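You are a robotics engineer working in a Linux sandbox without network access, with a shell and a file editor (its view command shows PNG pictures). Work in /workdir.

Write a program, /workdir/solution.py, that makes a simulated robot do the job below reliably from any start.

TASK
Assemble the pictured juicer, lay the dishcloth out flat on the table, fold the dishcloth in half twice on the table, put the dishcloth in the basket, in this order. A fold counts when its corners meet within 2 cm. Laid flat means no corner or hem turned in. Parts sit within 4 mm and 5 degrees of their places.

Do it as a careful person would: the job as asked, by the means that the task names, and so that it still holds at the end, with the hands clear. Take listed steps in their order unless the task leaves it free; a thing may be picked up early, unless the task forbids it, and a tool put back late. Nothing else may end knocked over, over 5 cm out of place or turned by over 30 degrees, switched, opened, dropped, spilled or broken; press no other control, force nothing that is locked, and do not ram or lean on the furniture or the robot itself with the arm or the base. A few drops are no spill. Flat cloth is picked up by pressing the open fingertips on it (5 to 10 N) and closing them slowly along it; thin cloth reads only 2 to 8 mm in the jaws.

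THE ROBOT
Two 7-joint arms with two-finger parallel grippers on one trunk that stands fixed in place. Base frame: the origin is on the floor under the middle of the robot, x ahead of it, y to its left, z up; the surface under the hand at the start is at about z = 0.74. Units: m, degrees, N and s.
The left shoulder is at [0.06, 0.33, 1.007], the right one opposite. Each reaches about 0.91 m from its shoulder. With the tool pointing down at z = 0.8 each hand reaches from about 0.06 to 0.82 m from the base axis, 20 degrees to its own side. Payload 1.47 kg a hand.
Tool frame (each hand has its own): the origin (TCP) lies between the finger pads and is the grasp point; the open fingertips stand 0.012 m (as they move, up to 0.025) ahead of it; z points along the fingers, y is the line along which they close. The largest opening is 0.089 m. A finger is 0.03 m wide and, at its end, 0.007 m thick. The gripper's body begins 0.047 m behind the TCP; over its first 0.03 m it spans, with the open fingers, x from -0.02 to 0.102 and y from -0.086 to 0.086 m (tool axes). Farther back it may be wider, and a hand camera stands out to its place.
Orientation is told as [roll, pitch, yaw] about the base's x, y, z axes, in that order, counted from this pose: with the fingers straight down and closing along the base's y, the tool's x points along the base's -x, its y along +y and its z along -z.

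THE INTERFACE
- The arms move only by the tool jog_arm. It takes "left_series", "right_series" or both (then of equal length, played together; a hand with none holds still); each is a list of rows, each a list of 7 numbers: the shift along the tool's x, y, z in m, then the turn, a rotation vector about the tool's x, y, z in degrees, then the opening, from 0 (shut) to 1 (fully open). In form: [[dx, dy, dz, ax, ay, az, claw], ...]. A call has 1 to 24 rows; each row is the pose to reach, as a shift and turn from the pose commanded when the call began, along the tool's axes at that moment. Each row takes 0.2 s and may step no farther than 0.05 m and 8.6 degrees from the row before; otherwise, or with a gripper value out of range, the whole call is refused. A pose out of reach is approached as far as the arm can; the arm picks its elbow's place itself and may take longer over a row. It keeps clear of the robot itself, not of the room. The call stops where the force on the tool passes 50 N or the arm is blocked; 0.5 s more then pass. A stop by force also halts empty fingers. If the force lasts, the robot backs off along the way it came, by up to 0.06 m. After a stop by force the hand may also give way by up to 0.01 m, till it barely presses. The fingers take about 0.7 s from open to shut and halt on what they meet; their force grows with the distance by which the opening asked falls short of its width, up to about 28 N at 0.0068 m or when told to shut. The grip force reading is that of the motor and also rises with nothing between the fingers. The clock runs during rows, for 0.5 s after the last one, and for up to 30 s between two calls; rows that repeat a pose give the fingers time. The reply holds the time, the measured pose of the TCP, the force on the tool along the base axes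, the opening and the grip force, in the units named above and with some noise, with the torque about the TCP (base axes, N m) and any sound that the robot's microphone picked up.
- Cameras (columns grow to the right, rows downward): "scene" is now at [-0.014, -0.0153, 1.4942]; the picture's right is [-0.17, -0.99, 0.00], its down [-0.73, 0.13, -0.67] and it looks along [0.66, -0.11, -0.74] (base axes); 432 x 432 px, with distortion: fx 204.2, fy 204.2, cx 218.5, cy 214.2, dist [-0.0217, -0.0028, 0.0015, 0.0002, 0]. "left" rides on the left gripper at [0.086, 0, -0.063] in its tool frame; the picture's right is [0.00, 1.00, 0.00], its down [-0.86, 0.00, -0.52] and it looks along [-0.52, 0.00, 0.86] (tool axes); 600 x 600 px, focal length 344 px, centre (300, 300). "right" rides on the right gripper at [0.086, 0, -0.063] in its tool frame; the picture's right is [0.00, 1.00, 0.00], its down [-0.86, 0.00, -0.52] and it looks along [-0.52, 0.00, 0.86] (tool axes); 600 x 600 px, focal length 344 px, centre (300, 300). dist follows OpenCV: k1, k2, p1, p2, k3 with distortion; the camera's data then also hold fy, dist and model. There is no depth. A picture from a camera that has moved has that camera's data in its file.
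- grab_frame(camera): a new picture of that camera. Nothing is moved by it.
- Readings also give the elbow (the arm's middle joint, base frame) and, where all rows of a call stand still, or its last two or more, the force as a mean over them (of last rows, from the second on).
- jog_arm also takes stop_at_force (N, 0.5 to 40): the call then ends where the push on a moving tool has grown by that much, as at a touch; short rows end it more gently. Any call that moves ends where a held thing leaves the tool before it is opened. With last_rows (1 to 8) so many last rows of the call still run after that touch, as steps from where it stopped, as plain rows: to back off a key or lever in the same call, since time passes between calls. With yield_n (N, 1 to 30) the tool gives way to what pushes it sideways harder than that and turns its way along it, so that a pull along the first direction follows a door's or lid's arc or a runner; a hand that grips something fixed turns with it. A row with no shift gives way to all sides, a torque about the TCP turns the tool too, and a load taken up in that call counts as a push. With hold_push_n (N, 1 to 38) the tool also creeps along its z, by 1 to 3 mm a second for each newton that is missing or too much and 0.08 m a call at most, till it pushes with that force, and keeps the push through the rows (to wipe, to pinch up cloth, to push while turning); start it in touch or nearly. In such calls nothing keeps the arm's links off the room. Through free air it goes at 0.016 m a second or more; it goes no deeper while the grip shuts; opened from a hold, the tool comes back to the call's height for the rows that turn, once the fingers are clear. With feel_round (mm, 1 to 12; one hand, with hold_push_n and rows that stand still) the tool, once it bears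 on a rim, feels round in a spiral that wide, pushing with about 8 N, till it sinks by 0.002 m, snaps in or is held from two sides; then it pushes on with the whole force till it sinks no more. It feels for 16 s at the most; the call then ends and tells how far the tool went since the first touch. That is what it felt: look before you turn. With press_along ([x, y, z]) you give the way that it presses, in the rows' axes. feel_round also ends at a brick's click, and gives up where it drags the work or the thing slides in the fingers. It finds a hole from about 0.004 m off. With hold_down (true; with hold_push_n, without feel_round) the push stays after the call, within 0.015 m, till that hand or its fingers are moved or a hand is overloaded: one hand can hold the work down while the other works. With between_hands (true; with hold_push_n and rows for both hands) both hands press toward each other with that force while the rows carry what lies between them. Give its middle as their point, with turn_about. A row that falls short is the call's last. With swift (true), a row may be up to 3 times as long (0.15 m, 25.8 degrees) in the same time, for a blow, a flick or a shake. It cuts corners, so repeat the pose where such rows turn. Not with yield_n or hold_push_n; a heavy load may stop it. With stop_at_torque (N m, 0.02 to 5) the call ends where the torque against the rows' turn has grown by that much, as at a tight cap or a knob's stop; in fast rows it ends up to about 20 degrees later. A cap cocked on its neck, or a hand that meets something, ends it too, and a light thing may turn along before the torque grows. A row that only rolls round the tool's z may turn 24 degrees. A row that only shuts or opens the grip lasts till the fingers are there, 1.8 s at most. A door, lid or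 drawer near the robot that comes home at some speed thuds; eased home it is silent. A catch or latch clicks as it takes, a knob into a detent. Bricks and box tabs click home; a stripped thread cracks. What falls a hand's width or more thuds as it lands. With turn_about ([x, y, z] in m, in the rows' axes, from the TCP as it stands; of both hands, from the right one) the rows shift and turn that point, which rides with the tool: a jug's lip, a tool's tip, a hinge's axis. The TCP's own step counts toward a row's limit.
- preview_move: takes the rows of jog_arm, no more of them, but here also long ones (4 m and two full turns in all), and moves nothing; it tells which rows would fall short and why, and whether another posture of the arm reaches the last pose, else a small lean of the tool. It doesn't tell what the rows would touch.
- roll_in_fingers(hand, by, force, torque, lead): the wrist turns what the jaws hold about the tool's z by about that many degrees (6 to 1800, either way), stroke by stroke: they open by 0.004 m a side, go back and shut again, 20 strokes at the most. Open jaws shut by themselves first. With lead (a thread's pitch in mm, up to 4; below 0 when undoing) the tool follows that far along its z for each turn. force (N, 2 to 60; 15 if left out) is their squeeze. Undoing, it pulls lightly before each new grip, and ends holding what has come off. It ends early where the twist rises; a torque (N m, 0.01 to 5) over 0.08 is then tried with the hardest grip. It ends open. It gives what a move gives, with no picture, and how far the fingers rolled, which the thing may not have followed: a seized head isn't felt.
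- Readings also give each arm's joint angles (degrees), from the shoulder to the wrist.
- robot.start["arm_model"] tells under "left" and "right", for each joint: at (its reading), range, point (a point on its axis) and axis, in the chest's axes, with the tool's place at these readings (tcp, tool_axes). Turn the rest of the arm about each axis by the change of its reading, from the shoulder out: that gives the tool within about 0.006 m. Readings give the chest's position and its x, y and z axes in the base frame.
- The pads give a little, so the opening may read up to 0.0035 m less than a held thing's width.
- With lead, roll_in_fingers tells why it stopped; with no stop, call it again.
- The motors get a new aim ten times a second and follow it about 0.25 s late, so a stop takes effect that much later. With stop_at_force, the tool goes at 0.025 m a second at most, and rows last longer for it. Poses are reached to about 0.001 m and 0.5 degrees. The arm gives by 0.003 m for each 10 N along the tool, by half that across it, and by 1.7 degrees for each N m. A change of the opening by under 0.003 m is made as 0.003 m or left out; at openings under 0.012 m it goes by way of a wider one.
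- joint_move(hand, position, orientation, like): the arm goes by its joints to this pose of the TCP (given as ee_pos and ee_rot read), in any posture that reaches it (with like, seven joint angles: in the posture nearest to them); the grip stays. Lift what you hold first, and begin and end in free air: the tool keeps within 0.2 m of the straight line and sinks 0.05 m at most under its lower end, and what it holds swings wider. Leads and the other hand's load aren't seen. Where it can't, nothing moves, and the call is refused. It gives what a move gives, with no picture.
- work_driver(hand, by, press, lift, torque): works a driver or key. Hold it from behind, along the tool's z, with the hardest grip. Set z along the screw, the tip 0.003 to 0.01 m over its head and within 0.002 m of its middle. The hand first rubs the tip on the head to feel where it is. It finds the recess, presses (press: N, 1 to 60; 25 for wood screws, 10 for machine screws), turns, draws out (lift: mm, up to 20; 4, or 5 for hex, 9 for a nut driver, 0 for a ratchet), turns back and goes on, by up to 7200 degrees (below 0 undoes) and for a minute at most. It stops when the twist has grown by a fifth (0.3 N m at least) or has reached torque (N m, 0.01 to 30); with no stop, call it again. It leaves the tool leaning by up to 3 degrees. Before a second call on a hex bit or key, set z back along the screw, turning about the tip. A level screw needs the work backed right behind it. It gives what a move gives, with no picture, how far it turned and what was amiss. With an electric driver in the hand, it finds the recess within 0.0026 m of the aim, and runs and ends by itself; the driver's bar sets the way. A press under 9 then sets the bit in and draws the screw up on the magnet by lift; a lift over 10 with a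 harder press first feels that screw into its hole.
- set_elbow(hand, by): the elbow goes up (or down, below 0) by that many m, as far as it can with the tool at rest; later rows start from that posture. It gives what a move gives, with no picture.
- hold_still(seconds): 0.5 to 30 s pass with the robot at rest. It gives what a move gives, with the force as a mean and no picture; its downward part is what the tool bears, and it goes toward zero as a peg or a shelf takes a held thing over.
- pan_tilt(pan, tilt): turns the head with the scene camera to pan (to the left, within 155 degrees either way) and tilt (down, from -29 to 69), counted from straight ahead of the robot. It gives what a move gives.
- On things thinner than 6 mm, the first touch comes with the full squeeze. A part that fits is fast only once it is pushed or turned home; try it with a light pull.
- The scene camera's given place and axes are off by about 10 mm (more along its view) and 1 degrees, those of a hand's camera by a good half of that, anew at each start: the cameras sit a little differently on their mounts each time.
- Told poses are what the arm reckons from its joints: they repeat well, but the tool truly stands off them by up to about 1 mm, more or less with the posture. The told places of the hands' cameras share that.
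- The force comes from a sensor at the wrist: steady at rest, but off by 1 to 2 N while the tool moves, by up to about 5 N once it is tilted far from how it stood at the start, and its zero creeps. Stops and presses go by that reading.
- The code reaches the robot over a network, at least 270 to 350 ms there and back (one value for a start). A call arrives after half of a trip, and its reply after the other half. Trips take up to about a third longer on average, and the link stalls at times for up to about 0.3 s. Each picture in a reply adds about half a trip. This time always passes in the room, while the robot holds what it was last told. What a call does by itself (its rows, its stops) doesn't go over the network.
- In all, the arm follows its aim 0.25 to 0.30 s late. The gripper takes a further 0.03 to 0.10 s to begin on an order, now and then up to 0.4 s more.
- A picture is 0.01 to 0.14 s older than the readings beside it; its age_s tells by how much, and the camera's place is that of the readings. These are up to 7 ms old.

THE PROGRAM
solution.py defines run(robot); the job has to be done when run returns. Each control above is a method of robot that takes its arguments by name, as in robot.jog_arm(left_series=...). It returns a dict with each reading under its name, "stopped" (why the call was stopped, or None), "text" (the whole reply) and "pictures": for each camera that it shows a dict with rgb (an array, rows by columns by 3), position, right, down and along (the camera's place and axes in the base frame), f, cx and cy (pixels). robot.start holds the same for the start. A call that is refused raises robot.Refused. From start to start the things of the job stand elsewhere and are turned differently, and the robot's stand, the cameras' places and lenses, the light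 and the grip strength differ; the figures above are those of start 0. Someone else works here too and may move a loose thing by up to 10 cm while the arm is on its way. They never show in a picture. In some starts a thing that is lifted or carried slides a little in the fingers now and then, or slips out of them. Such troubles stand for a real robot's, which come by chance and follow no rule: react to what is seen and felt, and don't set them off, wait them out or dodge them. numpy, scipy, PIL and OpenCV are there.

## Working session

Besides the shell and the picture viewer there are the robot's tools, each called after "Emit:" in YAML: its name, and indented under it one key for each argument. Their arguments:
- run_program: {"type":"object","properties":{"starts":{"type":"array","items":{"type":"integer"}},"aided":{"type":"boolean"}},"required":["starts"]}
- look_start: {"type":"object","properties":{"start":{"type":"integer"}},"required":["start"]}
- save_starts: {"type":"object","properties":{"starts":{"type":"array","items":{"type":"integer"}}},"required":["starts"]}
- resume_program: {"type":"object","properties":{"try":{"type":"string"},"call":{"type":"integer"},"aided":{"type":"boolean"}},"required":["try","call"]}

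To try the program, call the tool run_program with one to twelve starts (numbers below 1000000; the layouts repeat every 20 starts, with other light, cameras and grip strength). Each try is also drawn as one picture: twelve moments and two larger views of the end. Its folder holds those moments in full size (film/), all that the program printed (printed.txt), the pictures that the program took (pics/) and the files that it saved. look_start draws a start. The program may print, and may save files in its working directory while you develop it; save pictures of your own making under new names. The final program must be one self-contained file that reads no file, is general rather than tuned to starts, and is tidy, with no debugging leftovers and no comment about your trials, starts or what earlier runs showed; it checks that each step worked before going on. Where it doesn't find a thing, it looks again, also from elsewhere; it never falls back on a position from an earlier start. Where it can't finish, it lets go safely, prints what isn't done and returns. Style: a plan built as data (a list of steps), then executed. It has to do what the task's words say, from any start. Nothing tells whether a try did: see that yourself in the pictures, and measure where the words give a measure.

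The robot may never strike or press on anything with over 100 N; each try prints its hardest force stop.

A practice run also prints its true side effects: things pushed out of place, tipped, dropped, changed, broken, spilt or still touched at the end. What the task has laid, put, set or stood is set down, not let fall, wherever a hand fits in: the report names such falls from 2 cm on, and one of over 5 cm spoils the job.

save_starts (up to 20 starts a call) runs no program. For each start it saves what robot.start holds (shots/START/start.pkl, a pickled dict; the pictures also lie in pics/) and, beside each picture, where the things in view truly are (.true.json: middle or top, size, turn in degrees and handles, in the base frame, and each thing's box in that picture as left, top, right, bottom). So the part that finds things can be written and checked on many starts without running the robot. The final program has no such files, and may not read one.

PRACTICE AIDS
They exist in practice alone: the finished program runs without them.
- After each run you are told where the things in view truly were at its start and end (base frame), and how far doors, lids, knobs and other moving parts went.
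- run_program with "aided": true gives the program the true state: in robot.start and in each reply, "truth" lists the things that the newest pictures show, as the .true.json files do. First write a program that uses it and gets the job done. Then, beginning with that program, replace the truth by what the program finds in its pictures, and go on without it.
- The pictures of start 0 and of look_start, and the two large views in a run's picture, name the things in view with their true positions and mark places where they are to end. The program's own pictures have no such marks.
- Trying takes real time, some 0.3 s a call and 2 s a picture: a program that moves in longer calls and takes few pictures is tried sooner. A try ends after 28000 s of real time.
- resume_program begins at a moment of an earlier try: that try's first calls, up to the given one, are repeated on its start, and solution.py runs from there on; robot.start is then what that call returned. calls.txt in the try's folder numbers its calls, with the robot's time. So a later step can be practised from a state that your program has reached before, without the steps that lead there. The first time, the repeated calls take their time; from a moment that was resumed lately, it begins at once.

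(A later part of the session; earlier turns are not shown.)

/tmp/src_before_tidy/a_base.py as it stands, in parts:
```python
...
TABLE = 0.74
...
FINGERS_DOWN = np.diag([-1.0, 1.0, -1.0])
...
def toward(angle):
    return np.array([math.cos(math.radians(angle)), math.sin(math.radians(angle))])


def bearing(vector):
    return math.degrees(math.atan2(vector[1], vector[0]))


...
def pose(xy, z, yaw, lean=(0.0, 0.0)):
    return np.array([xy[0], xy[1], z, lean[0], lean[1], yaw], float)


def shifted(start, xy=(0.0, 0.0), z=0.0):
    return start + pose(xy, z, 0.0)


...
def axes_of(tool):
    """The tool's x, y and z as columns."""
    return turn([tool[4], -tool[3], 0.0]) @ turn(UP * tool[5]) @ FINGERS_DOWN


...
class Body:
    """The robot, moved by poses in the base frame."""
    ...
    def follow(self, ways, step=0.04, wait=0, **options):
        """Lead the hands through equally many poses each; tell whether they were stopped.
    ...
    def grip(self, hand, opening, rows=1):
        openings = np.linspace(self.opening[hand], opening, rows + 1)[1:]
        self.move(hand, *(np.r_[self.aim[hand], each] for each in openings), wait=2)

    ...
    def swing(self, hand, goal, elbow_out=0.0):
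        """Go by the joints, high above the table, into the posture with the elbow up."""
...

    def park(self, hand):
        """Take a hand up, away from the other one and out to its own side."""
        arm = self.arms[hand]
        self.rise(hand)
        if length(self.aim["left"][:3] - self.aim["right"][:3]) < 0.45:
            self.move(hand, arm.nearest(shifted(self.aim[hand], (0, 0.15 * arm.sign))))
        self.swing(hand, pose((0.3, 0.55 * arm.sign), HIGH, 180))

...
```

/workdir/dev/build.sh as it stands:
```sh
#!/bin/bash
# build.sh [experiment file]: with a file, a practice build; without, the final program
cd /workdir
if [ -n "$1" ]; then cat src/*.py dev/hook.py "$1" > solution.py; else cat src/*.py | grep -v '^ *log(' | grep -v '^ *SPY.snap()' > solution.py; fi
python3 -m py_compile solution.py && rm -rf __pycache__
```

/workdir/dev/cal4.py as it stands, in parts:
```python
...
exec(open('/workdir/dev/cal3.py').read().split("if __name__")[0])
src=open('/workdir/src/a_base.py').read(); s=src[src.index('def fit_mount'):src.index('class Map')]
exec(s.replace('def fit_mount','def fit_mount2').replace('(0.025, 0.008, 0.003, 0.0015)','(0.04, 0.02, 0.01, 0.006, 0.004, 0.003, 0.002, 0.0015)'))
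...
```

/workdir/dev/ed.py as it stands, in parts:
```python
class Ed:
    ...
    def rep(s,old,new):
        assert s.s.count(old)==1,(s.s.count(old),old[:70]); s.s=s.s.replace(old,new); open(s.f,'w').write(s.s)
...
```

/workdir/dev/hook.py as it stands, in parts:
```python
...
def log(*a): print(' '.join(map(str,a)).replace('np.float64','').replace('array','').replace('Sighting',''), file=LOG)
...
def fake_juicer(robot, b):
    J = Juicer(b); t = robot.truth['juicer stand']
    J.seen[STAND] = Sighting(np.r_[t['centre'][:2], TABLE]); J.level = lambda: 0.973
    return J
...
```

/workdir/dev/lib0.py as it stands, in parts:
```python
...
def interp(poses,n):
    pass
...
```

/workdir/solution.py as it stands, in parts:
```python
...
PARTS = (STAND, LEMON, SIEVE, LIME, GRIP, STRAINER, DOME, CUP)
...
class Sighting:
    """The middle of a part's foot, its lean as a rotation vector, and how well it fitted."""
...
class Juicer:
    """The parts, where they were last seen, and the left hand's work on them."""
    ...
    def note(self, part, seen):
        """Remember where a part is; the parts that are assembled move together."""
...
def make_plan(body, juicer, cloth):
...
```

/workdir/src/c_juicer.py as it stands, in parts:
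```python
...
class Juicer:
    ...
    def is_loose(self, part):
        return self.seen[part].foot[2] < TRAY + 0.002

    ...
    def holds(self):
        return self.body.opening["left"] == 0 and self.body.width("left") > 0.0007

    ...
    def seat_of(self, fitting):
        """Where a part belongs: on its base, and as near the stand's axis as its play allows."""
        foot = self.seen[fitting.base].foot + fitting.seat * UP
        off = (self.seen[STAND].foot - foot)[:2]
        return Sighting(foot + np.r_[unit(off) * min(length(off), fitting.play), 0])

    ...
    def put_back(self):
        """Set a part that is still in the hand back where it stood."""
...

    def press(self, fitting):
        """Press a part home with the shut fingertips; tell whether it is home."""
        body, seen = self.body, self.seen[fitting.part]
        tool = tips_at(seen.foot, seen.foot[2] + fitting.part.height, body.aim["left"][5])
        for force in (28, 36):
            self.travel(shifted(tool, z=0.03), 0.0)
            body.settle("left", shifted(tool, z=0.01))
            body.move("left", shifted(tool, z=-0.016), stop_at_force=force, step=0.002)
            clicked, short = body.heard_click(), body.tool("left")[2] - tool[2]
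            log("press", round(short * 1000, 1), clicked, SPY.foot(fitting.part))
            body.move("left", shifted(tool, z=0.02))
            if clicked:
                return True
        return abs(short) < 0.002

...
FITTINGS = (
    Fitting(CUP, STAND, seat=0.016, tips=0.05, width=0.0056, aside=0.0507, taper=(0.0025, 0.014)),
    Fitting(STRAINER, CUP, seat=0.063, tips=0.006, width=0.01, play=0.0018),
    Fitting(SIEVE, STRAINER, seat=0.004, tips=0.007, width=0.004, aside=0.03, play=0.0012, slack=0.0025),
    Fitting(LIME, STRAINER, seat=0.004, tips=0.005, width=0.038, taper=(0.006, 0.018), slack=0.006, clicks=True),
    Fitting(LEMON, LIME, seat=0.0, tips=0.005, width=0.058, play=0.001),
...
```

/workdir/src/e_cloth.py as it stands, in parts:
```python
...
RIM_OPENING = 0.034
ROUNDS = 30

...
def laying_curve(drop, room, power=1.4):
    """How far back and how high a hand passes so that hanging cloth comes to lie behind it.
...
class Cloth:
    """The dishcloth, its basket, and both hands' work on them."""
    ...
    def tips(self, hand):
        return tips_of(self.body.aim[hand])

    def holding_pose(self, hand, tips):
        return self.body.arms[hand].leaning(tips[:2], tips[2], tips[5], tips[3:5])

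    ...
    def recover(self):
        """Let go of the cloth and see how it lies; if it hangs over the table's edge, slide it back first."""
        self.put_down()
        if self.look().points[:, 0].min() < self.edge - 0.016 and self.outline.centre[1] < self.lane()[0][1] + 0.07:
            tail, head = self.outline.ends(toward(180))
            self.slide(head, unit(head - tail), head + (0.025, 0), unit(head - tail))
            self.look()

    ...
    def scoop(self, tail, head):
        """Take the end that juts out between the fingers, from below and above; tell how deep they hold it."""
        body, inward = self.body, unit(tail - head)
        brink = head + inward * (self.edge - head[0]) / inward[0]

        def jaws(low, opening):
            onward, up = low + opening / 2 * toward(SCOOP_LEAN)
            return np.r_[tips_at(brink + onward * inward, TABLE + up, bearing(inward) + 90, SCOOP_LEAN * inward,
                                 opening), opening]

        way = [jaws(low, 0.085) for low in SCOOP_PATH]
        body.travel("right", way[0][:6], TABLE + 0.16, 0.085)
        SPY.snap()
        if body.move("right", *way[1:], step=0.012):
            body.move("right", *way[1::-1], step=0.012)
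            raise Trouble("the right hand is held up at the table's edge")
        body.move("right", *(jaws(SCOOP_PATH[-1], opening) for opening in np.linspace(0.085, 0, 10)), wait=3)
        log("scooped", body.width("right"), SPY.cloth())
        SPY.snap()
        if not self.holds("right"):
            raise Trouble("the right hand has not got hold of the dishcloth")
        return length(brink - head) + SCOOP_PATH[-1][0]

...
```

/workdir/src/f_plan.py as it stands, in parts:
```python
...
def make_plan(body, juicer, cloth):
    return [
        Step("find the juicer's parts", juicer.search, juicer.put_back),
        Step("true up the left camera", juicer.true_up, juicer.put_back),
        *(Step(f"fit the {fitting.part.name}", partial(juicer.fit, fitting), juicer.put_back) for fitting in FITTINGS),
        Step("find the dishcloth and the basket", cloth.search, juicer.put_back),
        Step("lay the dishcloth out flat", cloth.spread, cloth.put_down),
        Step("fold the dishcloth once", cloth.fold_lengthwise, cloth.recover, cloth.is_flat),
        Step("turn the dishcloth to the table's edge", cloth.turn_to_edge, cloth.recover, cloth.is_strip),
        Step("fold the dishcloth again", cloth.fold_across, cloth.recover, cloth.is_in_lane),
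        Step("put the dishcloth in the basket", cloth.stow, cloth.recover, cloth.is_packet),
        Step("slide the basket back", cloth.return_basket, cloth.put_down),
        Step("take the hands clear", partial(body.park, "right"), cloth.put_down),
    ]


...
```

```bash
cd /workdir && head -12 runs/066_start183/printed.txt | cut -c1-160; python3 - <<'EOF'
exec(open('dev/ed.py').read())
e=Ed('src/a_base.py')
e.rep('''    def park(self, hand):''','''    def bend_wrist(self, hand):
        """Raise the elbow while the wrist is both straight and rolled aside: from there it would turn over."""
        for _ in range(3):
            roll, bend = self.reading[hand + "_joint angles"][4:6]
            if roll > 42 and bend < 15:
                self.reading = self.robot.set_elbow(hand=hand, by=0.05)

    def park(self, hand):''')
e=Ed('src/e_cloth.py')
e.rep('''TABLE + 0.16, 0.085)
''','''TABLE + 0.16, 0.085)
        body.bend_wrist("right")
''')
e=Ed('src/c_juicer.py')
e.rep('''    def press(self, fitting):''','''    def recover(self, fitting):
        """Set back a part that is in the hand; one that is missing is looked for in its seat and its home by turns."""
        part = fitting.part
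        if not (self.load and self.holds()):
            self.seen[part] = self.seat_of(fitting) if self.is_loose(part) else self.homes[part]
        self.put_back()

    def press(self, fitting):''')
e=Ed('src/f_plan.py')
e.rep('''partial(juicer.fit, fitting), juicer.put_back) for fitting in FITTINGS),''','''partial(juicer.fit, fitting), partial(juicer.recover, fitting))
          for fitting in FITTINGS),''')
EOF
dev/build.sh; diff solution.py dev/sol_066.py; awk 'length>120' solution.py
cat > dev/x31.py <<'EOF'
def experiment(robot):
    b = Body(robot); J = fake_juicer(robot, b); C = Cloth(b, J); b.park('left')
    C.holds = lambda h: True; C.end = -0.656
    rng = np.random.default_rng(int(robot.start['pictures']['scene']['rgb'].sum()))
    travel = b.travel; j = lambda: b.reading['right_joint angles'][3:6]
    for v in rng.permutation(9)[:5]:
        y = rng.choice([-0.526, -0.532, -0.55]); C.edge = 0.336 if v < 7 else (0.286, 0.236)[v - 7]
        inward = toward(rng.choice([1, 2.3, 4])); head = np.array([C.edge, y]) - 0.027 * inward; seen = []
        b.grip('right', 0.085)
        b.swing('right', pose((0.45, -0.53), 1.0, 92))
        def tr(hand, first, *a):
            travel(hand, first, *a)
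            if v < 6:
                j5 = (40, 46, 53, 65, 80, 92)[v]
                like = np.interp(j5, (37, 65, 86, 116), np.arange(4)); P = np.array([[7, -44.5, -75.4, 177, 37, 0, -19], [8.6, -39.8, -69.3, 172.6, 65.3, 3.5, -39.7], [4, -22, -60, 169.7, 86, 20, -50], [-9, -1, -43, 167, 116, 38, -73]])
                like = [float(np.interp(like, np.arange(4), P[:, k])) for k in range(7)]
                b.reading = robot.joint_move(hand='right', position=first[:3].tolist(), orientation=Rotation.from_matrix(axes_of(first) @ FINGERS_DOWN).as_euler('xyz', degrees=True).tolist(), like=like)
            seen.append(j())
        b.travel = tr; bend = Body.bend_wrist
        b.bend_wrist = lambda h: (bend(b, h), seen.append(j()))
        try: C.scoop(head + 0.2 * inward, head)
        except (Trouble, robot.Refused) as e: log('ST', v, 'trouble', e); continue
        seen.append(j()); start, rise = C.tips("right"), 0.226
        if y == -0.55:
            end = pose(head + 0.37 * inward, TABLE + 0.07, start[5], -15 * inward)
            lifting = [shifted(start + share * (end - start), z=0.12 * math.sin(share * math.pi) ** 0.8) for share in (1 - np.cos(np.linspace(0, 3.14, 15)[1:])) / 2][:9]
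        else: lifting = [pose(start[:2] + (back, 0), start[2] + up, start[5], start[3:5] * (1 - up / rise)) for back, up in laying_curve(rise, 0.13)[::-1]]
        b.follow({'right': [C.holding_pose('right', t) for t in lifting]}, step=0.02)
        log('ST', v, C.edge, y, round(bearing(inward), 1), *seen, j(), 'FLIP' if j()[2] < 0 else '')
EOF
dev/build.sh dev/x31.py
```

```text
could not fit the strainer: the cup is not to be seen standing anywhere
could not fit the strainer: the strainer is not to be seen standing anywhere
could not fit the strainer: the strainer is not to be seen standing anywhere
could not fit the strainer: the strainer is not to be seen standing anywhere
could not fit the strainer: the strainer is not to be seen standing anywhere
could not fit the strainer: the strainer is not to be seen standing anywhere
could not fit the strainer: the strainer is not to be seen standing anywhere
could not fit the strainer: the strainer is not to be seen standing anywhere
could not fit the strainer: the strainer is not to be seen standing anywhere
not done: fit the strainer; fit the sieve; fit the lime cone; fit the lemon cone; fit the dome; fit the grip; find the dishcloth and the basket; lay the dishclo
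499,505d498
<     def bend_wrist(self, hand):
<         """Raise the elbow while the wrist is both straight and rolled aside: from there it would turn over."""
<         for _ in range(3):
<             roll, bend = self.reading[hand + "_joint angles"][4:6]
<             if roll > 42 and bend < 15:
<                 self.reading = self.robot.set_elbow(hand=hand, by=0.05)
< 
1023,1029d1015
<     def recover(self, fitting):
<         """Set back a part that is in the hand; one that is missing is looked for in its seat and its home by turns."""
<         part = fitting.part
<         if not (self.load and self.holds()):
<             self.seen[part] = self.seat_of(fitting) if self.is_loose(part) else self.homes[part]
<         self.put_back()
< 
2024d2009
<         body.bend_wrist("right")
2127,2128c2112
<         *(Step(f"fit the {fitting.part.name}", partial(juicer.fit, fitting), partial(juicer.recover, fitting))
<           for fitting in FITTINGS),
---
>         *(Step(f"fit the {fitting.part.name}", partial(juicer.fit, fitting), juicer.put_back) for fitting in FITTINGS),
```

Emit:
run_program:
  starts: [181,216,221,196,121,176]
  aided: true

```text
start 181: the program ran to its end; ended at 107 s after 40 calls; force stops 0; side effects: none; picture: runs/078_start181/film.png
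truly, at the start (base frame, m): juicer stand middle [0.458, 0.15, 0.754], turned 21.0 degrees; juice cup middle [0.63, 0.48, 0.781], turned 11.0 degrees; pip strainer middle [0.454, 0.47, 0.757], turned -89.0 degrees; pulp sieve middle [0.651, 0.135, 0.753], turned 15.0 degrees; lemon cone middle [0.52, 0.352, 0.771], turned -89.0 degrees; dust dome middle [0.637, 0.335, 0.778], turned -89.0 degrees; lime cone middle [0.461, 0.302, 0.761], turned -89.0 degrees; dome grip middle [0.425, 0.366, 0.755], turned -89.0 degrees; dishcloth middle [0.515, -0.263, 0.755], its own corners [[0.676, -0.249, 0.741], [0.618, -0.372, 0.741], [0.367, -0.291, 0.741], [0.464, -0.093, 0.741]], 44% lying open; table top [0.735, 0.315, 0.74], turned 90.0 degrees; linen tray top [0.839, -0.284, 0.745], turned -103.0 degrees; draining tray middle [0.544, 0.404, 0.746], turned -89.0 degrees
truly, at the end (base frame, m): juicer stand middle [0.458, 0.15, 0.754], turned 21.0 degrees; juice cup middle [0.63, 0.48, 0.781], turned 11.0 degrees; pip strainer middle [0.454, 0.47, 0.757], turned -89.0 degrees; pulp sieve middle [0.651, 0.135, 0.753], turned 15.0 degrees; lemon cone middle [0.52, 0.352, 0.771], turned -89.0 degrees; dust dome middle [0.637, 0.335, 0.778], turned -89.0 degrees; lime cone middle [0.461, 0.302, 0.761], turned -89.0 degrees; dome grip middle [0.425, 0.366, 0.755], turned -89.0 degrees; dishcloth middle [0.515, -0.263, 0.755], its own corners [[0.676, -0.249, 0.741], [0.618, -0.372, 0.741], [0.367, -0.291, 0.741], [0.464, -0.093, 0.741]], 44% lying open; table top [0.735, 0.315, 0.74], turned 90.0 degrees; linen tray top [0.839, -0.284, 0.745], turned -103.0 degrees

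start 216: the program ran to its end; ended at 121 s after 43 calls; force stops 0; side effects: none; picture: runs/078_start216/film.png
truly, at the start (base frame, m): juicer stand middle [0.491, 0.149, 0.754], turned -65.0 degrees; juice cup middle [0.602, 0.499, 0.781], turned 83.0 degrees; pip strainer middle [0.458, 0.508, 0.757], turned 8.0 degrees; pulp sieve middle [0.663, 0.125, 0.753], turned -31.0 degrees; lemon cone middle [0.517, 0.365, 0.771], turned -92.0 degrees; dust dome middle [0.634, 0.34, 0.778], turned -92.0 degrees; lime cone middle [0.456, 0.319, 0.761], turned -92.0 degrees; dome grip middle [0.423, 0.384, 0.755], turned -92.0 degrees; dishcloth middle [0.53, -0.284, 0.754], its own corners [[0.666, -0.26, 0.741], [0.625, -0.404, 0.741], [0.438, -0.269, 0.745], [0.462, -0.117, 0.741]], 41% lying open; table top [0.735, 0.315, 0.74], turned 90.0 degrees; linen tray top [0.838, -0.242, 0.745], turned -81.0 degrees; draining tray middle [0.544, 0.416, 0.746], turned -92.0 degrees
truly, at the end (base frame, m): juicer stand middle [0.491, 0.149, 0.754], turned -65.0 degrees; juice cup middle [0.602, 0.499, 0.781], turned 83.0 degrees; pip strainer middle [0.458, 0.508, 0.757], turned 8.0 degrees; pulp sieve middle [0.663, 0.125, 0.753], turned -31.0 degrees; lemon cone middle [0.517, 0.365, 0.771], turned -92.0 degrees; dust dome middle [0.634, 0.34, 0.778], turned -92.0 degrees; lime cone middle [0.456, 0.319, 0.761], turned -92.0 degrees; dome grip middle [0.423, 0.384, 0.755], turned -92.0 degrees; dishcloth middle [0.53, -0.284, 0.754], its own corners [[0.666, -0.26, 0.741], [0.625, -0.404, 0.741], [0.438, -0.269, 0.745], [0.462, -0.117, 0.741]], 41% lying open; table top [0.735, 0.315, 0.74], turned 90.0 degrees; linen tray top [0.838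, -0.242, 0.745], turned -81.0 degrees

start 221: the program ran to its end; ended at 126 s after 44 calls; force stops 0; side effects: none; picture: runs/078_start221/film.png
truly, at the start (base frame, m): juicer stand middle [0.459, 0.149, 0.754], turned 21.0 degrees; juice cup middle [0.63, 0.479, 0.781], turned 11.0 degrees; pip strainer middle [0.454, 0.47, 0.757], turned -89.0 degrees; pulp sieve middle [0.651, 0.135, 0.753], turned 15.0 degrees; lemon cone middle [0.52, 0.352, 0.771], turned -89.0 degrees; dust dome middle [0.638, 0.334, 0.778], turned -89.0 degrees; lime cone middle [0.461, 0.302, 0.761], turned -89.0 degrees; dome grip middle [0.425, 0.365, 0.755], turned -89.0 degrees; dishcloth middle [0.515, -0.263, 0.755], its own corners [[0.676, -0.249, 0.741], [0.618, -0.372, 0.741], [0.367, -0.291, 0.741], [0.464, -0.093, 0.741]], 44% lying open; table top [0.735, 0.315, 0.74], turned 90.0 degrees; linen tray top [0.839, -0.284, 0.745], turned -103.0 degrees; draining tray middle [0.544, 0.404, 0.746], turned -89.0 degrees
truly, at the end (base frame, m): juicer stand middle [0.459, 0.149, 0.754], turned 21.0 degrees; juice cup middle [0.63, 0.479, 0.781], turned 11.0 degrees; pip strainer middle [0.454, 0.47, 0.757], turned -89.0 degrees; pulp sieve middle [0.651, 0.135, 0.753], turned 15.0 degrees; lemon cone middle [0.52, 0.352, 0.771], turned -89.0 degrees; dust dome middle [0.638, 0.334, 0.778], turned -89.0 degrees; lime cone middle [0.461, 0.302, 0.761], turned -89.0 degrees; dome grip middle [0.425, 0.365, 0.755], turned -89.0 degrees; dishcloth middle [0.515, -0.263, 0.755], its own corners [[0.676, -0.249, 0.741], [0.618, -0.372, 0.741], [0.367, -0.291, 0.741], [0.464, -0.093, 0.741]], 44% lying open; table top [0.735, 0.315, 0.74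], turned 90.0 degrees; linen tray top [0.839, -0.284, 0.745], turned -103.0 degrees; basket middle [0.839, -0.284, 0.76], turned -103.0 degrees; leaflet middle [0.754, -0.93, 0.893], turned -90.0 degrees

start 196: the program ran to its end; ended at 113 s after 41 calls; force stops 0; side effects: none; picture: runs/078_start196/film.png
truly, at the start (base frame, m): juicer stand middle [0.491, 0.149, 0.754], turned -65.0 degrees; juice cup middle [0.602, 0.498, 0.781], turned 83.0 degrees; pip strainer middle [0.458, 0.508, 0.757], turned 8.0 degrees; pulp sieve middle [0.663, 0.124, 0.753], turned -31.0 degrees; lemon cone middle [0.517, 0.365, 0.771], turned -92.0 degrees; dust dome middle [0.634, 0.34, 0.778], turned -92.0 degrees; lime cone middle [0.456, 0.319, 0.761], turned -92.0 degrees; dome grip middle [0.423, 0.384, 0.755], turned -92.0 degrees; dishcloth middle [0.53, -0.285, 0.754], its own corners [[0.666, -0.261, 0.741], [0.625, -0.404, 0.741], [0.438, -0.269, 0.745], [0.462, -0.117, 0.741]], 41% lying open; table top [0.735, 0.315, 0.74], turned 90.0 degrees; linen tray top [0.838, -0.242, 0.745], turned -81.0 degrees; draining tray middle [0.544, 0.416, 0.746], turned -92.0 degrees
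truly, at the end (base frame, m): juicer stand middle [0.491, 0.149, 0.754], turned -65.0 degrees; juice cup middle [0.602, 0.498, 0.781], turned 83.0 degrees; pip strainer middle [0.458, 0.508, 0.757], turned 8.0 degrees; pulp sieve middle [0.663, 0.124, 0.753], turned -31.0 degrees; lemon cone middle [0.517, 0.365, 0.771], turned -92.0 degrees; dust dome middle [0.634, 0.34, 0.778], turned -92.0 degrees; lime cone middle [0.456, 0.319, 0.761], turned -92.0 degrees; dome grip middle [0.423, 0.384, 0.755], turned -92.0 degrees; dishcloth middle [0.53, -0.285, 0.754], its own corners [[0.666, -0.261, 0.741], [0.625, -0.404, 0.741], [0.438, -0.269, 0.745], [0.462, -0.117, 0.741]], 41% lying open; table top [0.735, 0.315, 0.74], turned 90.0 degrees; linen tray top [0.838, -0.242, 0.745], turned -81.0 degrees

start 121: the program ran to its end; ended at 124 s after 44 calls; force stops 0; side effects: none; picture: runs/078_start121/film.png
truly, at the start (base frame, m): juicer stand middle [0.459, 0.149, 0.754], turned 21.0 degrees; juice cup middle [0.63, 0.479, 0.781], turned 11.0 degrees; pip strainer middle [0.454, 0.47, 0.757], turned -89.0 degrees; pulp sieve middle [0.651, 0.135, 0.753], turned 15.0 degrees; lemon cone middle [0.52, 0.352, 0.771], turned -89.0 degrees; dust dome middle [0.638, 0.334, 0.778], turned -89.0 degrees; lime cone middle [0.461, 0.302, 0.761], turned -89.0 degrees; dome grip middle [0.425, 0.365, 0.755], turned -89.0 degrees; dishcloth middle [0.515, -0.263, 0.755], its own corners [[0.676, -0.249, 0.741], [0.618, -0.372, 0.741], [0.367, -0.291, 0.741], [0.464, -0.093, 0.741]], 44% lying open; table top [0.735, 0.315, 0.74], turned 90.0 degrees; linen tray top [0.839, -0.284, 0.745], turned -103.0 degrees; draining tray middle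 [0.544, 0.404, 0.746], turned -89.0 degrees; leaflet middle [0.855, 0.208, 0.873], turned -98.0 degrees
truly, at the end (base frame, m): juicer stand middle [0.459, 0.149, 0.754], turned 21.0 degrees; juice cup middle [0.63, 0.479, 0.781], turned 11.0 degrees; pip strainer middle [0.454, 0.47, 0.757], turned -89.0 degrees; pulp sieve middle [0.651, 0.135, 0.753], turned 15.0 degrees; lemon cone middle [0.52, 0.352, 0.771], turned -89.0 degrees; dust dome middle [0.638, 0.334, 0.778], turned -89.0 degrees; lime cone middle [0.461, 0.302, 0.761], turned -89.0 degrees; dome grip middle [0.425, 0.365, 0.755], turned -89.0 degrees; dishcloth middle [0.515, -0.263, 0.755], its own corners [[0.676, -0.249, 0.741], [0.618, -0.372, 0.741], [0.367, -0.291, 0.741], [0.464, -0.093, 0.741]], 44% lying open; table top [0.735, 0.315, 0.74], turned 90.0 degrees; linen tray top [0.839, -0.284, 0.745], turned -103.0 degrees; basket middle [0.839, -0.284, 0.76], turned -103.0 degrees; leaflet middle [0.754, -0.93, 0.893], turned -90.0 degrees

start 176: the program ran to its end; ended at 126 s after 50 calls; force stops 0; side effects: none; picture: runs/078_start176/film.png
truly, at the start (base frame, m): juicer stand middle [0.491, 0.149, 0.754], turned -65.0 degrees; juice cup middle [0.602, 0.498, 0.781], turned 83.0 degrees; pip strainer middle [0.458, 0.508, 0.757], turned 8.0 degrees; pulp sieve middle [0.663, 0.124, 0.753], turned -31.0 degrees; lemon cone middle [0.517, 0.365, 0.771], turned -92.0 degrees; dust dome middle [0.634, 0.34, 0.778], turned -92.0 degrees; lime cone middle [0.456, 0.319, 0.761], turned -92.0 degrees; dome grip middle [0.423, 0.384, 0.755], turned -92.0 degrees; dishcloth middle [0.53, -0.285, 0.754], its own corners [[0.666, -0.261, 0.741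], [0.625, -0.404, 0.741], [0.438, -0.269, 0.745], [0.462, -0.117, 0.741]], 41% lying open; table top [0.735, 0.315, 0.74], turned 90.0 degrees; linen tray top [0.838, -0.242, 0.745], turned -81.0 degrees; draining tray middle [0.544, 0.416, 0.746], turned -92.0 degrees
truly, at the end (base frame, m): juicer stand middle [0.491, 0.149, 0.754], turned -65.0 degrees; juice cup middle [0.602, 0.498, 0.781], turned 83.0 degrees; pip strainer middle [0.458, 0.508, 0.757], turned 8.0 degrees; pulp sieve middle [0.663, 0.124, 0.753], turned -31.0 degrees; lemon cone middle [0.517, 0.365, 0.771], turned -92.0 degrees; dust dome middle [0.634, 0.34, 0.778], turned -92.0 degrees; lime cone middle [0.456, 0.319, 0.761], turned -92.0 degrees; dome grip middle [0.423, 0.384, 0.755], turned -92.0 degrees; dishcloth middle [0.53, -0.285, 0.754], its own corners [[0.666, -0.261, 0.741], [0.625, -0.404, 0.741], [0.438, -0.269, 0.745], [0.462, -0.117, 0.741]], 41% lying open; table top [0.735, 0.315, 0.74], turned 90.0 degrees; linen tray top [0.838, -0.242, 0.745], turned -81.0 degrees
```

```bash
cd /workdir && cp dev/sol_066.py solution.py; cat runs/078*/log.txt | grep -E "^ST|Trouble|Error|STOP|OOR|REFUSED" | sort | cut -c1-200; grep set_e runs/078*/log.txt | cut -c1-200 | head -4
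```

```text
  #15 41.3 set_e 0 {'by': 0.05} r [0.2967, -0.5276, 0.8098] [-44.8, -0.2, 92.6] F[0.7, 1.2, -2.0] w0.0851  right hand OOR: row 1 
  #25 67.5 set_e 0 {'by': 0.05} r [0.2969, -0.5272, 0.8099] [-45.0, -0.1, 91.1] F[-0.1, 0.3, 0.1] w0.0851  right hand OOR: row 1 
  #36 88.1 set_e 0 {'by': 0.05} r [0.2967, -0.5283, 0.8091] [-45.0, 0.1, 94.2] F[-0.1, -0.3, 0.6] w0.0848  right hand OOR: row 1 
  #40 joint_move REFUSED it found no way there; nothing moved
  #41 joint_move REFUSED it found no way there; nothing moved
  #9 21.4 set_e 0 {'by': 0.05} r [0.2965, -0.5507, 0.8095] [-45.0, 0.1, 91.1] F[0.1, 0.6, 0.0] w0.0847  right hand OOR: row 1 
ST 0 0.336 -0.526 4.0 [176.7, 33.8, 1.3] [176.7, 33.8, 1.3] [172.1, 36.4, -17.3] [124.9, 2.8, 59.1] 
ST 0 0.336 -0.532 1.0 [177.5, 33.4, -3.0] [177.5, 33.4, -3.0] [172.5, 35.8, -21.6] [124.7, 2.8, 58.8] 
ST 0 0.336 -0.532 4.0 [175.0, 37.5, 3.0] [175.0, 37.5, 3.0] [170.7, 39.6, -15.8] [125.0, 2.3, 58.5] 
ST 1 0.336 -0.532 2.3 [176.0, 39.5, 0.0] [176.0, 39.5, 0.0] [171.2, 41.1, -19.5] [124.6, 2.9, 58.9] 
ST 1 0.336 -0.55 1.0 [172.9, 45.3, 0.3] [166.9, 88.4, 29.4] [161.6, 107.4, 41.8] [101.8, 1.7, 57.4] 
ST 2 0.336 -0.532 4.0 [173.5, 50.4, 4.3] [169.2, 80.0, 21.0] [163.4, 106.4, 44.6] [124.8, 3.2, 58.6] 
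ST 2 0.336 -0.55 1.0 [171.5, 55.3, 1.9] [167.3, 82.7, 18.1] [162.4, 108.9, 49.1] [102.0, 5.9, 57.4] 
ST 2 0.336 -0.55 2.3 [170.7, 55.7, 4.6] [166.9, 81.0, 21.0] [161.6, 106.6, 49.3] [102.5, 6.0, 57.3] 
ST 2 trouble it found no way there; nothing moved
ST 2 trouble it found no way there; nothing moved
ST 3 0.336 -0.532 2.3 [172.4, 65.4, 3.9] [169.5, 85.2, 21.1] [163.8, 108.6, 42.3] [124.5, 3.3, 58.9] 
ST 3 0.336 -0.55 1.0 [170.2, 63.8, 3.7] [167.1, 84.9, 21.9] [161.8, 108.0, 44.7] [102.1, 5.6, 57.2] 
ST 4 0.336 -0.526 1.0 [170.9, 85.1, 11.9] [170.6, 91.1, 26.1] [164.8, 111.4, 39.6] [125.2, 4.6, 58.9] 
ST 4 0.336 -0.526 2.3 [170.9, 80.3, 13.2] [170.2, 88.5, 28.3] [164.5, 109.7, 39.6] [125.3, 4.9, 58.8] 
ST 4 0.336 -0.526 4.0 [170.8, 76.5, 13.9] [169.8, 85.9, 28.2] [164.0, 107.1, 41.0] [125.3, 4.5, 58.8] 
ST 4 0.336 -0.55 2.3 [167.2, 78.7, 16.8] [167.2, 78.7, 16.8] [159.0, 104.5, 19.6] [102.2, 6.5, 57.5] 
ST 5 0.336 -0.526 4.0 [170.0, 82.7, 21.9] [170.0, 82.7, 21.9] [164.1, 107.1, 42.2] [125.2, 3.5, 58.8] 
ST 5 0.336 -0.532 2.3 [169.5, 84.3, 19.8] [169.5, 84.3, 19.8] [163.9, 108.8, 42.9] [124.7, 3.2, 58.9] 
ST 5 0.336 -0.55 1.0 [167.2, 85.6, 21.5] [167.2, 85.6, 21.5] [162.0, 108.4, 45.5] [101.5, 5.5, 57.9] 
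ST 5 0.336 -0.55 2.3 [166.6, 83.1, 24.9] [166.6, 83.1, 24.9] [161.3, 105.7, 45.1] [102.1, 4.9, 57.7] 
ST 5 0.336 -0.55 4.0 [166.0, 80.6, 27.0] [166.0, 80.6, 27.0] [160.8, 103.7, 46.3] [103.1, 4.8, 57.3] 
ST 6 0.336 -0.526 4.0 [176.7, 32.5, 1.8] [176.7, 32.5, 1.8] [172.6, 31.2, -16.6] [125.1, 2.1, 58.8] 
ST 6 0.336 -0.532 1.0 [177.2, 35.2, -2.4] [177.2, 35.2, -2.4] [172.7, 32.0, -20.6] [125.0, 2.5, 58.5] 
ST 6 0.336 -0.532 2.3 [176.8, 33.4, -0.6] [176.8, 33.4, -0.6] [172.4, 31.0, -18.6] [124.6, 2.3, 58.9] 
ST 7 0.286 -0.532 1.0 [180.7, 22.3, 12.8] [180.7, 22.3, 12.8] [176.9, 26.2, -7.4] [133.0, 2.7, 59.0] 
ST 7 0.286 -0.532 1.0 [180.8, 22.4, 12.3] [180.8, 22.4, 12.3] [176.9, 26.2, -7.7] [132.9, 2.9, 59.2] 
ST 7 0.286 -0.55 2.3 [176.3, 21.3, 14.6] [176.3, 21.3, 14.6] [173.1, 24.6, -2.9] [113.9, 3.7, 54.1] 
ST 7 0.286 -0.55 2.3 [176.4, 21.4, 14.3] [176.4, 21.4, 14.3] [173.3, 24.5, -3.0] [113.5, 3.6, 54.6] 
ST 8 0.236 -0.526 4.0 [179.9, 6.1, 29.1] [179.9, 6.1, 29.1] [178.0, 13.2, 9.7] [140.9, 0.8, 60.5] 
ST 8 0.236 -0.55 4.0 [174.9, 11.6, 28.0] [174.9, 11.6, 28.0] [173.6, 16.4, 11.1] [124.9, 1.6, 51.9] 
runs/078_start121/log.txt:  #15 41.3 set_e 0 {'by': 0.05} r [0.2967, -0.5276, 0.8098] [-44.8, -0.2, 92.6] F[0.7, 1.2, -2.0] w0.0851  right hand OOR: row 1 
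runs/078_start121/log.txt:  #41 110.5 set_e 0 {'by': 0.05} r [0.2968, -0.5515, 0.8094] [-45.0, 0.0, 92.4] F[0.9, 1.5, -1.8] w0.0847   
runs/078_start176/log.txt:  #26 63.8 set_e 0 {'by': 0.05} r [0.2967, -0.5347, 0.8096] [-45.0, -0.2, 94.0] F[0.4, -0.3, 0.4] w0.0848   
runs/078_start176/log.txt:  #36 88.1 set_e 0 {'by': 0.05} r [0.2967, -0.5283, 0.8091] [-45.0, 0.1, 94.2] F[-0.1, -0.3, 0.6] w0.0848  right hand OOR: row 1 
```

```bash
cd /workdir && sed -i 's/roll > 42 and bend < 15/roll > 42 and bend < 18/' src/a_base.py && sed -i 's/^ROUNDS = 30/ROUNDS = 24/' src/e_cloth.py && dev/build.sh && cp solution.py dev/sol_079.py && diff solution.py dev/sol_066.py; awk 'length>120' solution.py; grep -nE "log\(|SPY|open\(|truth|pickle|sys\." solution.py | grep -v "np.log"; python3 - <<'EOF'
exec(open('/workdir/solution.py').read())
class B: 
    opening={'left':0.03}; park=None
    def width(s,h): return 0.03
J=Juicer(B()); 
for k,p in enumerate(PARTS): J.note(p, Sighting(np.array([0.4+0.05*k,0.3,TABLE])))
f=FITTINGS[1]
for _ in range(3): J.recover(f); print(J.seen[f.part].foot)
print([s.goal for s in make_plan(B(),J,Cloth(B(),J))])
EOF
ls runs | grep -E "start(22[4-9]|23[0-9]|241)$"
```

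```text
499,505d498
<     def bend_wrist(self, hand):
<         """Raise the elbow while the wrist is both straight and rolled aside: from there it would turn over."""
<         for _ in range(3):
<             roll, bend = self.reading[hand + "_joint angles"][4:6]
<             if roll > 42 and bend < 18:
<                 self.reading = self.robot.set_elbow(hand=hand, by=0.05)
< 
1023,1029d1015
<     def recover(self, fitting):
<         """Set back a part that is in the hand; one that is missing is looked for in its seat and its home by turns."""
<         part = fitting.part
<         if not (self.load and self.holds()):
<             self.seen[part] = self.seat_of(fitting) if self.is_loose(part) else self.homes[part]
<         self.put_back()
< 
1464c1450
< ROUNDS = 24
---
> ROUNDS = 30
2024d2009
<         body.bend_wrist("right")
2127,2128c2112
<         *(Step(f"fit the {fitting.part.name}", partial(juicer.fit, fitting), partial(juicer.recover, fitting))
<           for fitting in FITTINGS),
---
>         *(Step(f"fit the {fitting.part.name}", partial(juicer.fit, fitting), juicer.put_back) for fitting in FITTINGS),
[0.7482 0.3    0.803 ]
[0.65 0.3  0.74]
[0.7482 0.3    0.803 ]
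Traceback (most recent call last):
  File "<stdin>", line 9, in <module>
  File "<string>", line 2136, in make_plan
TypeError: the first argument must be callable
```

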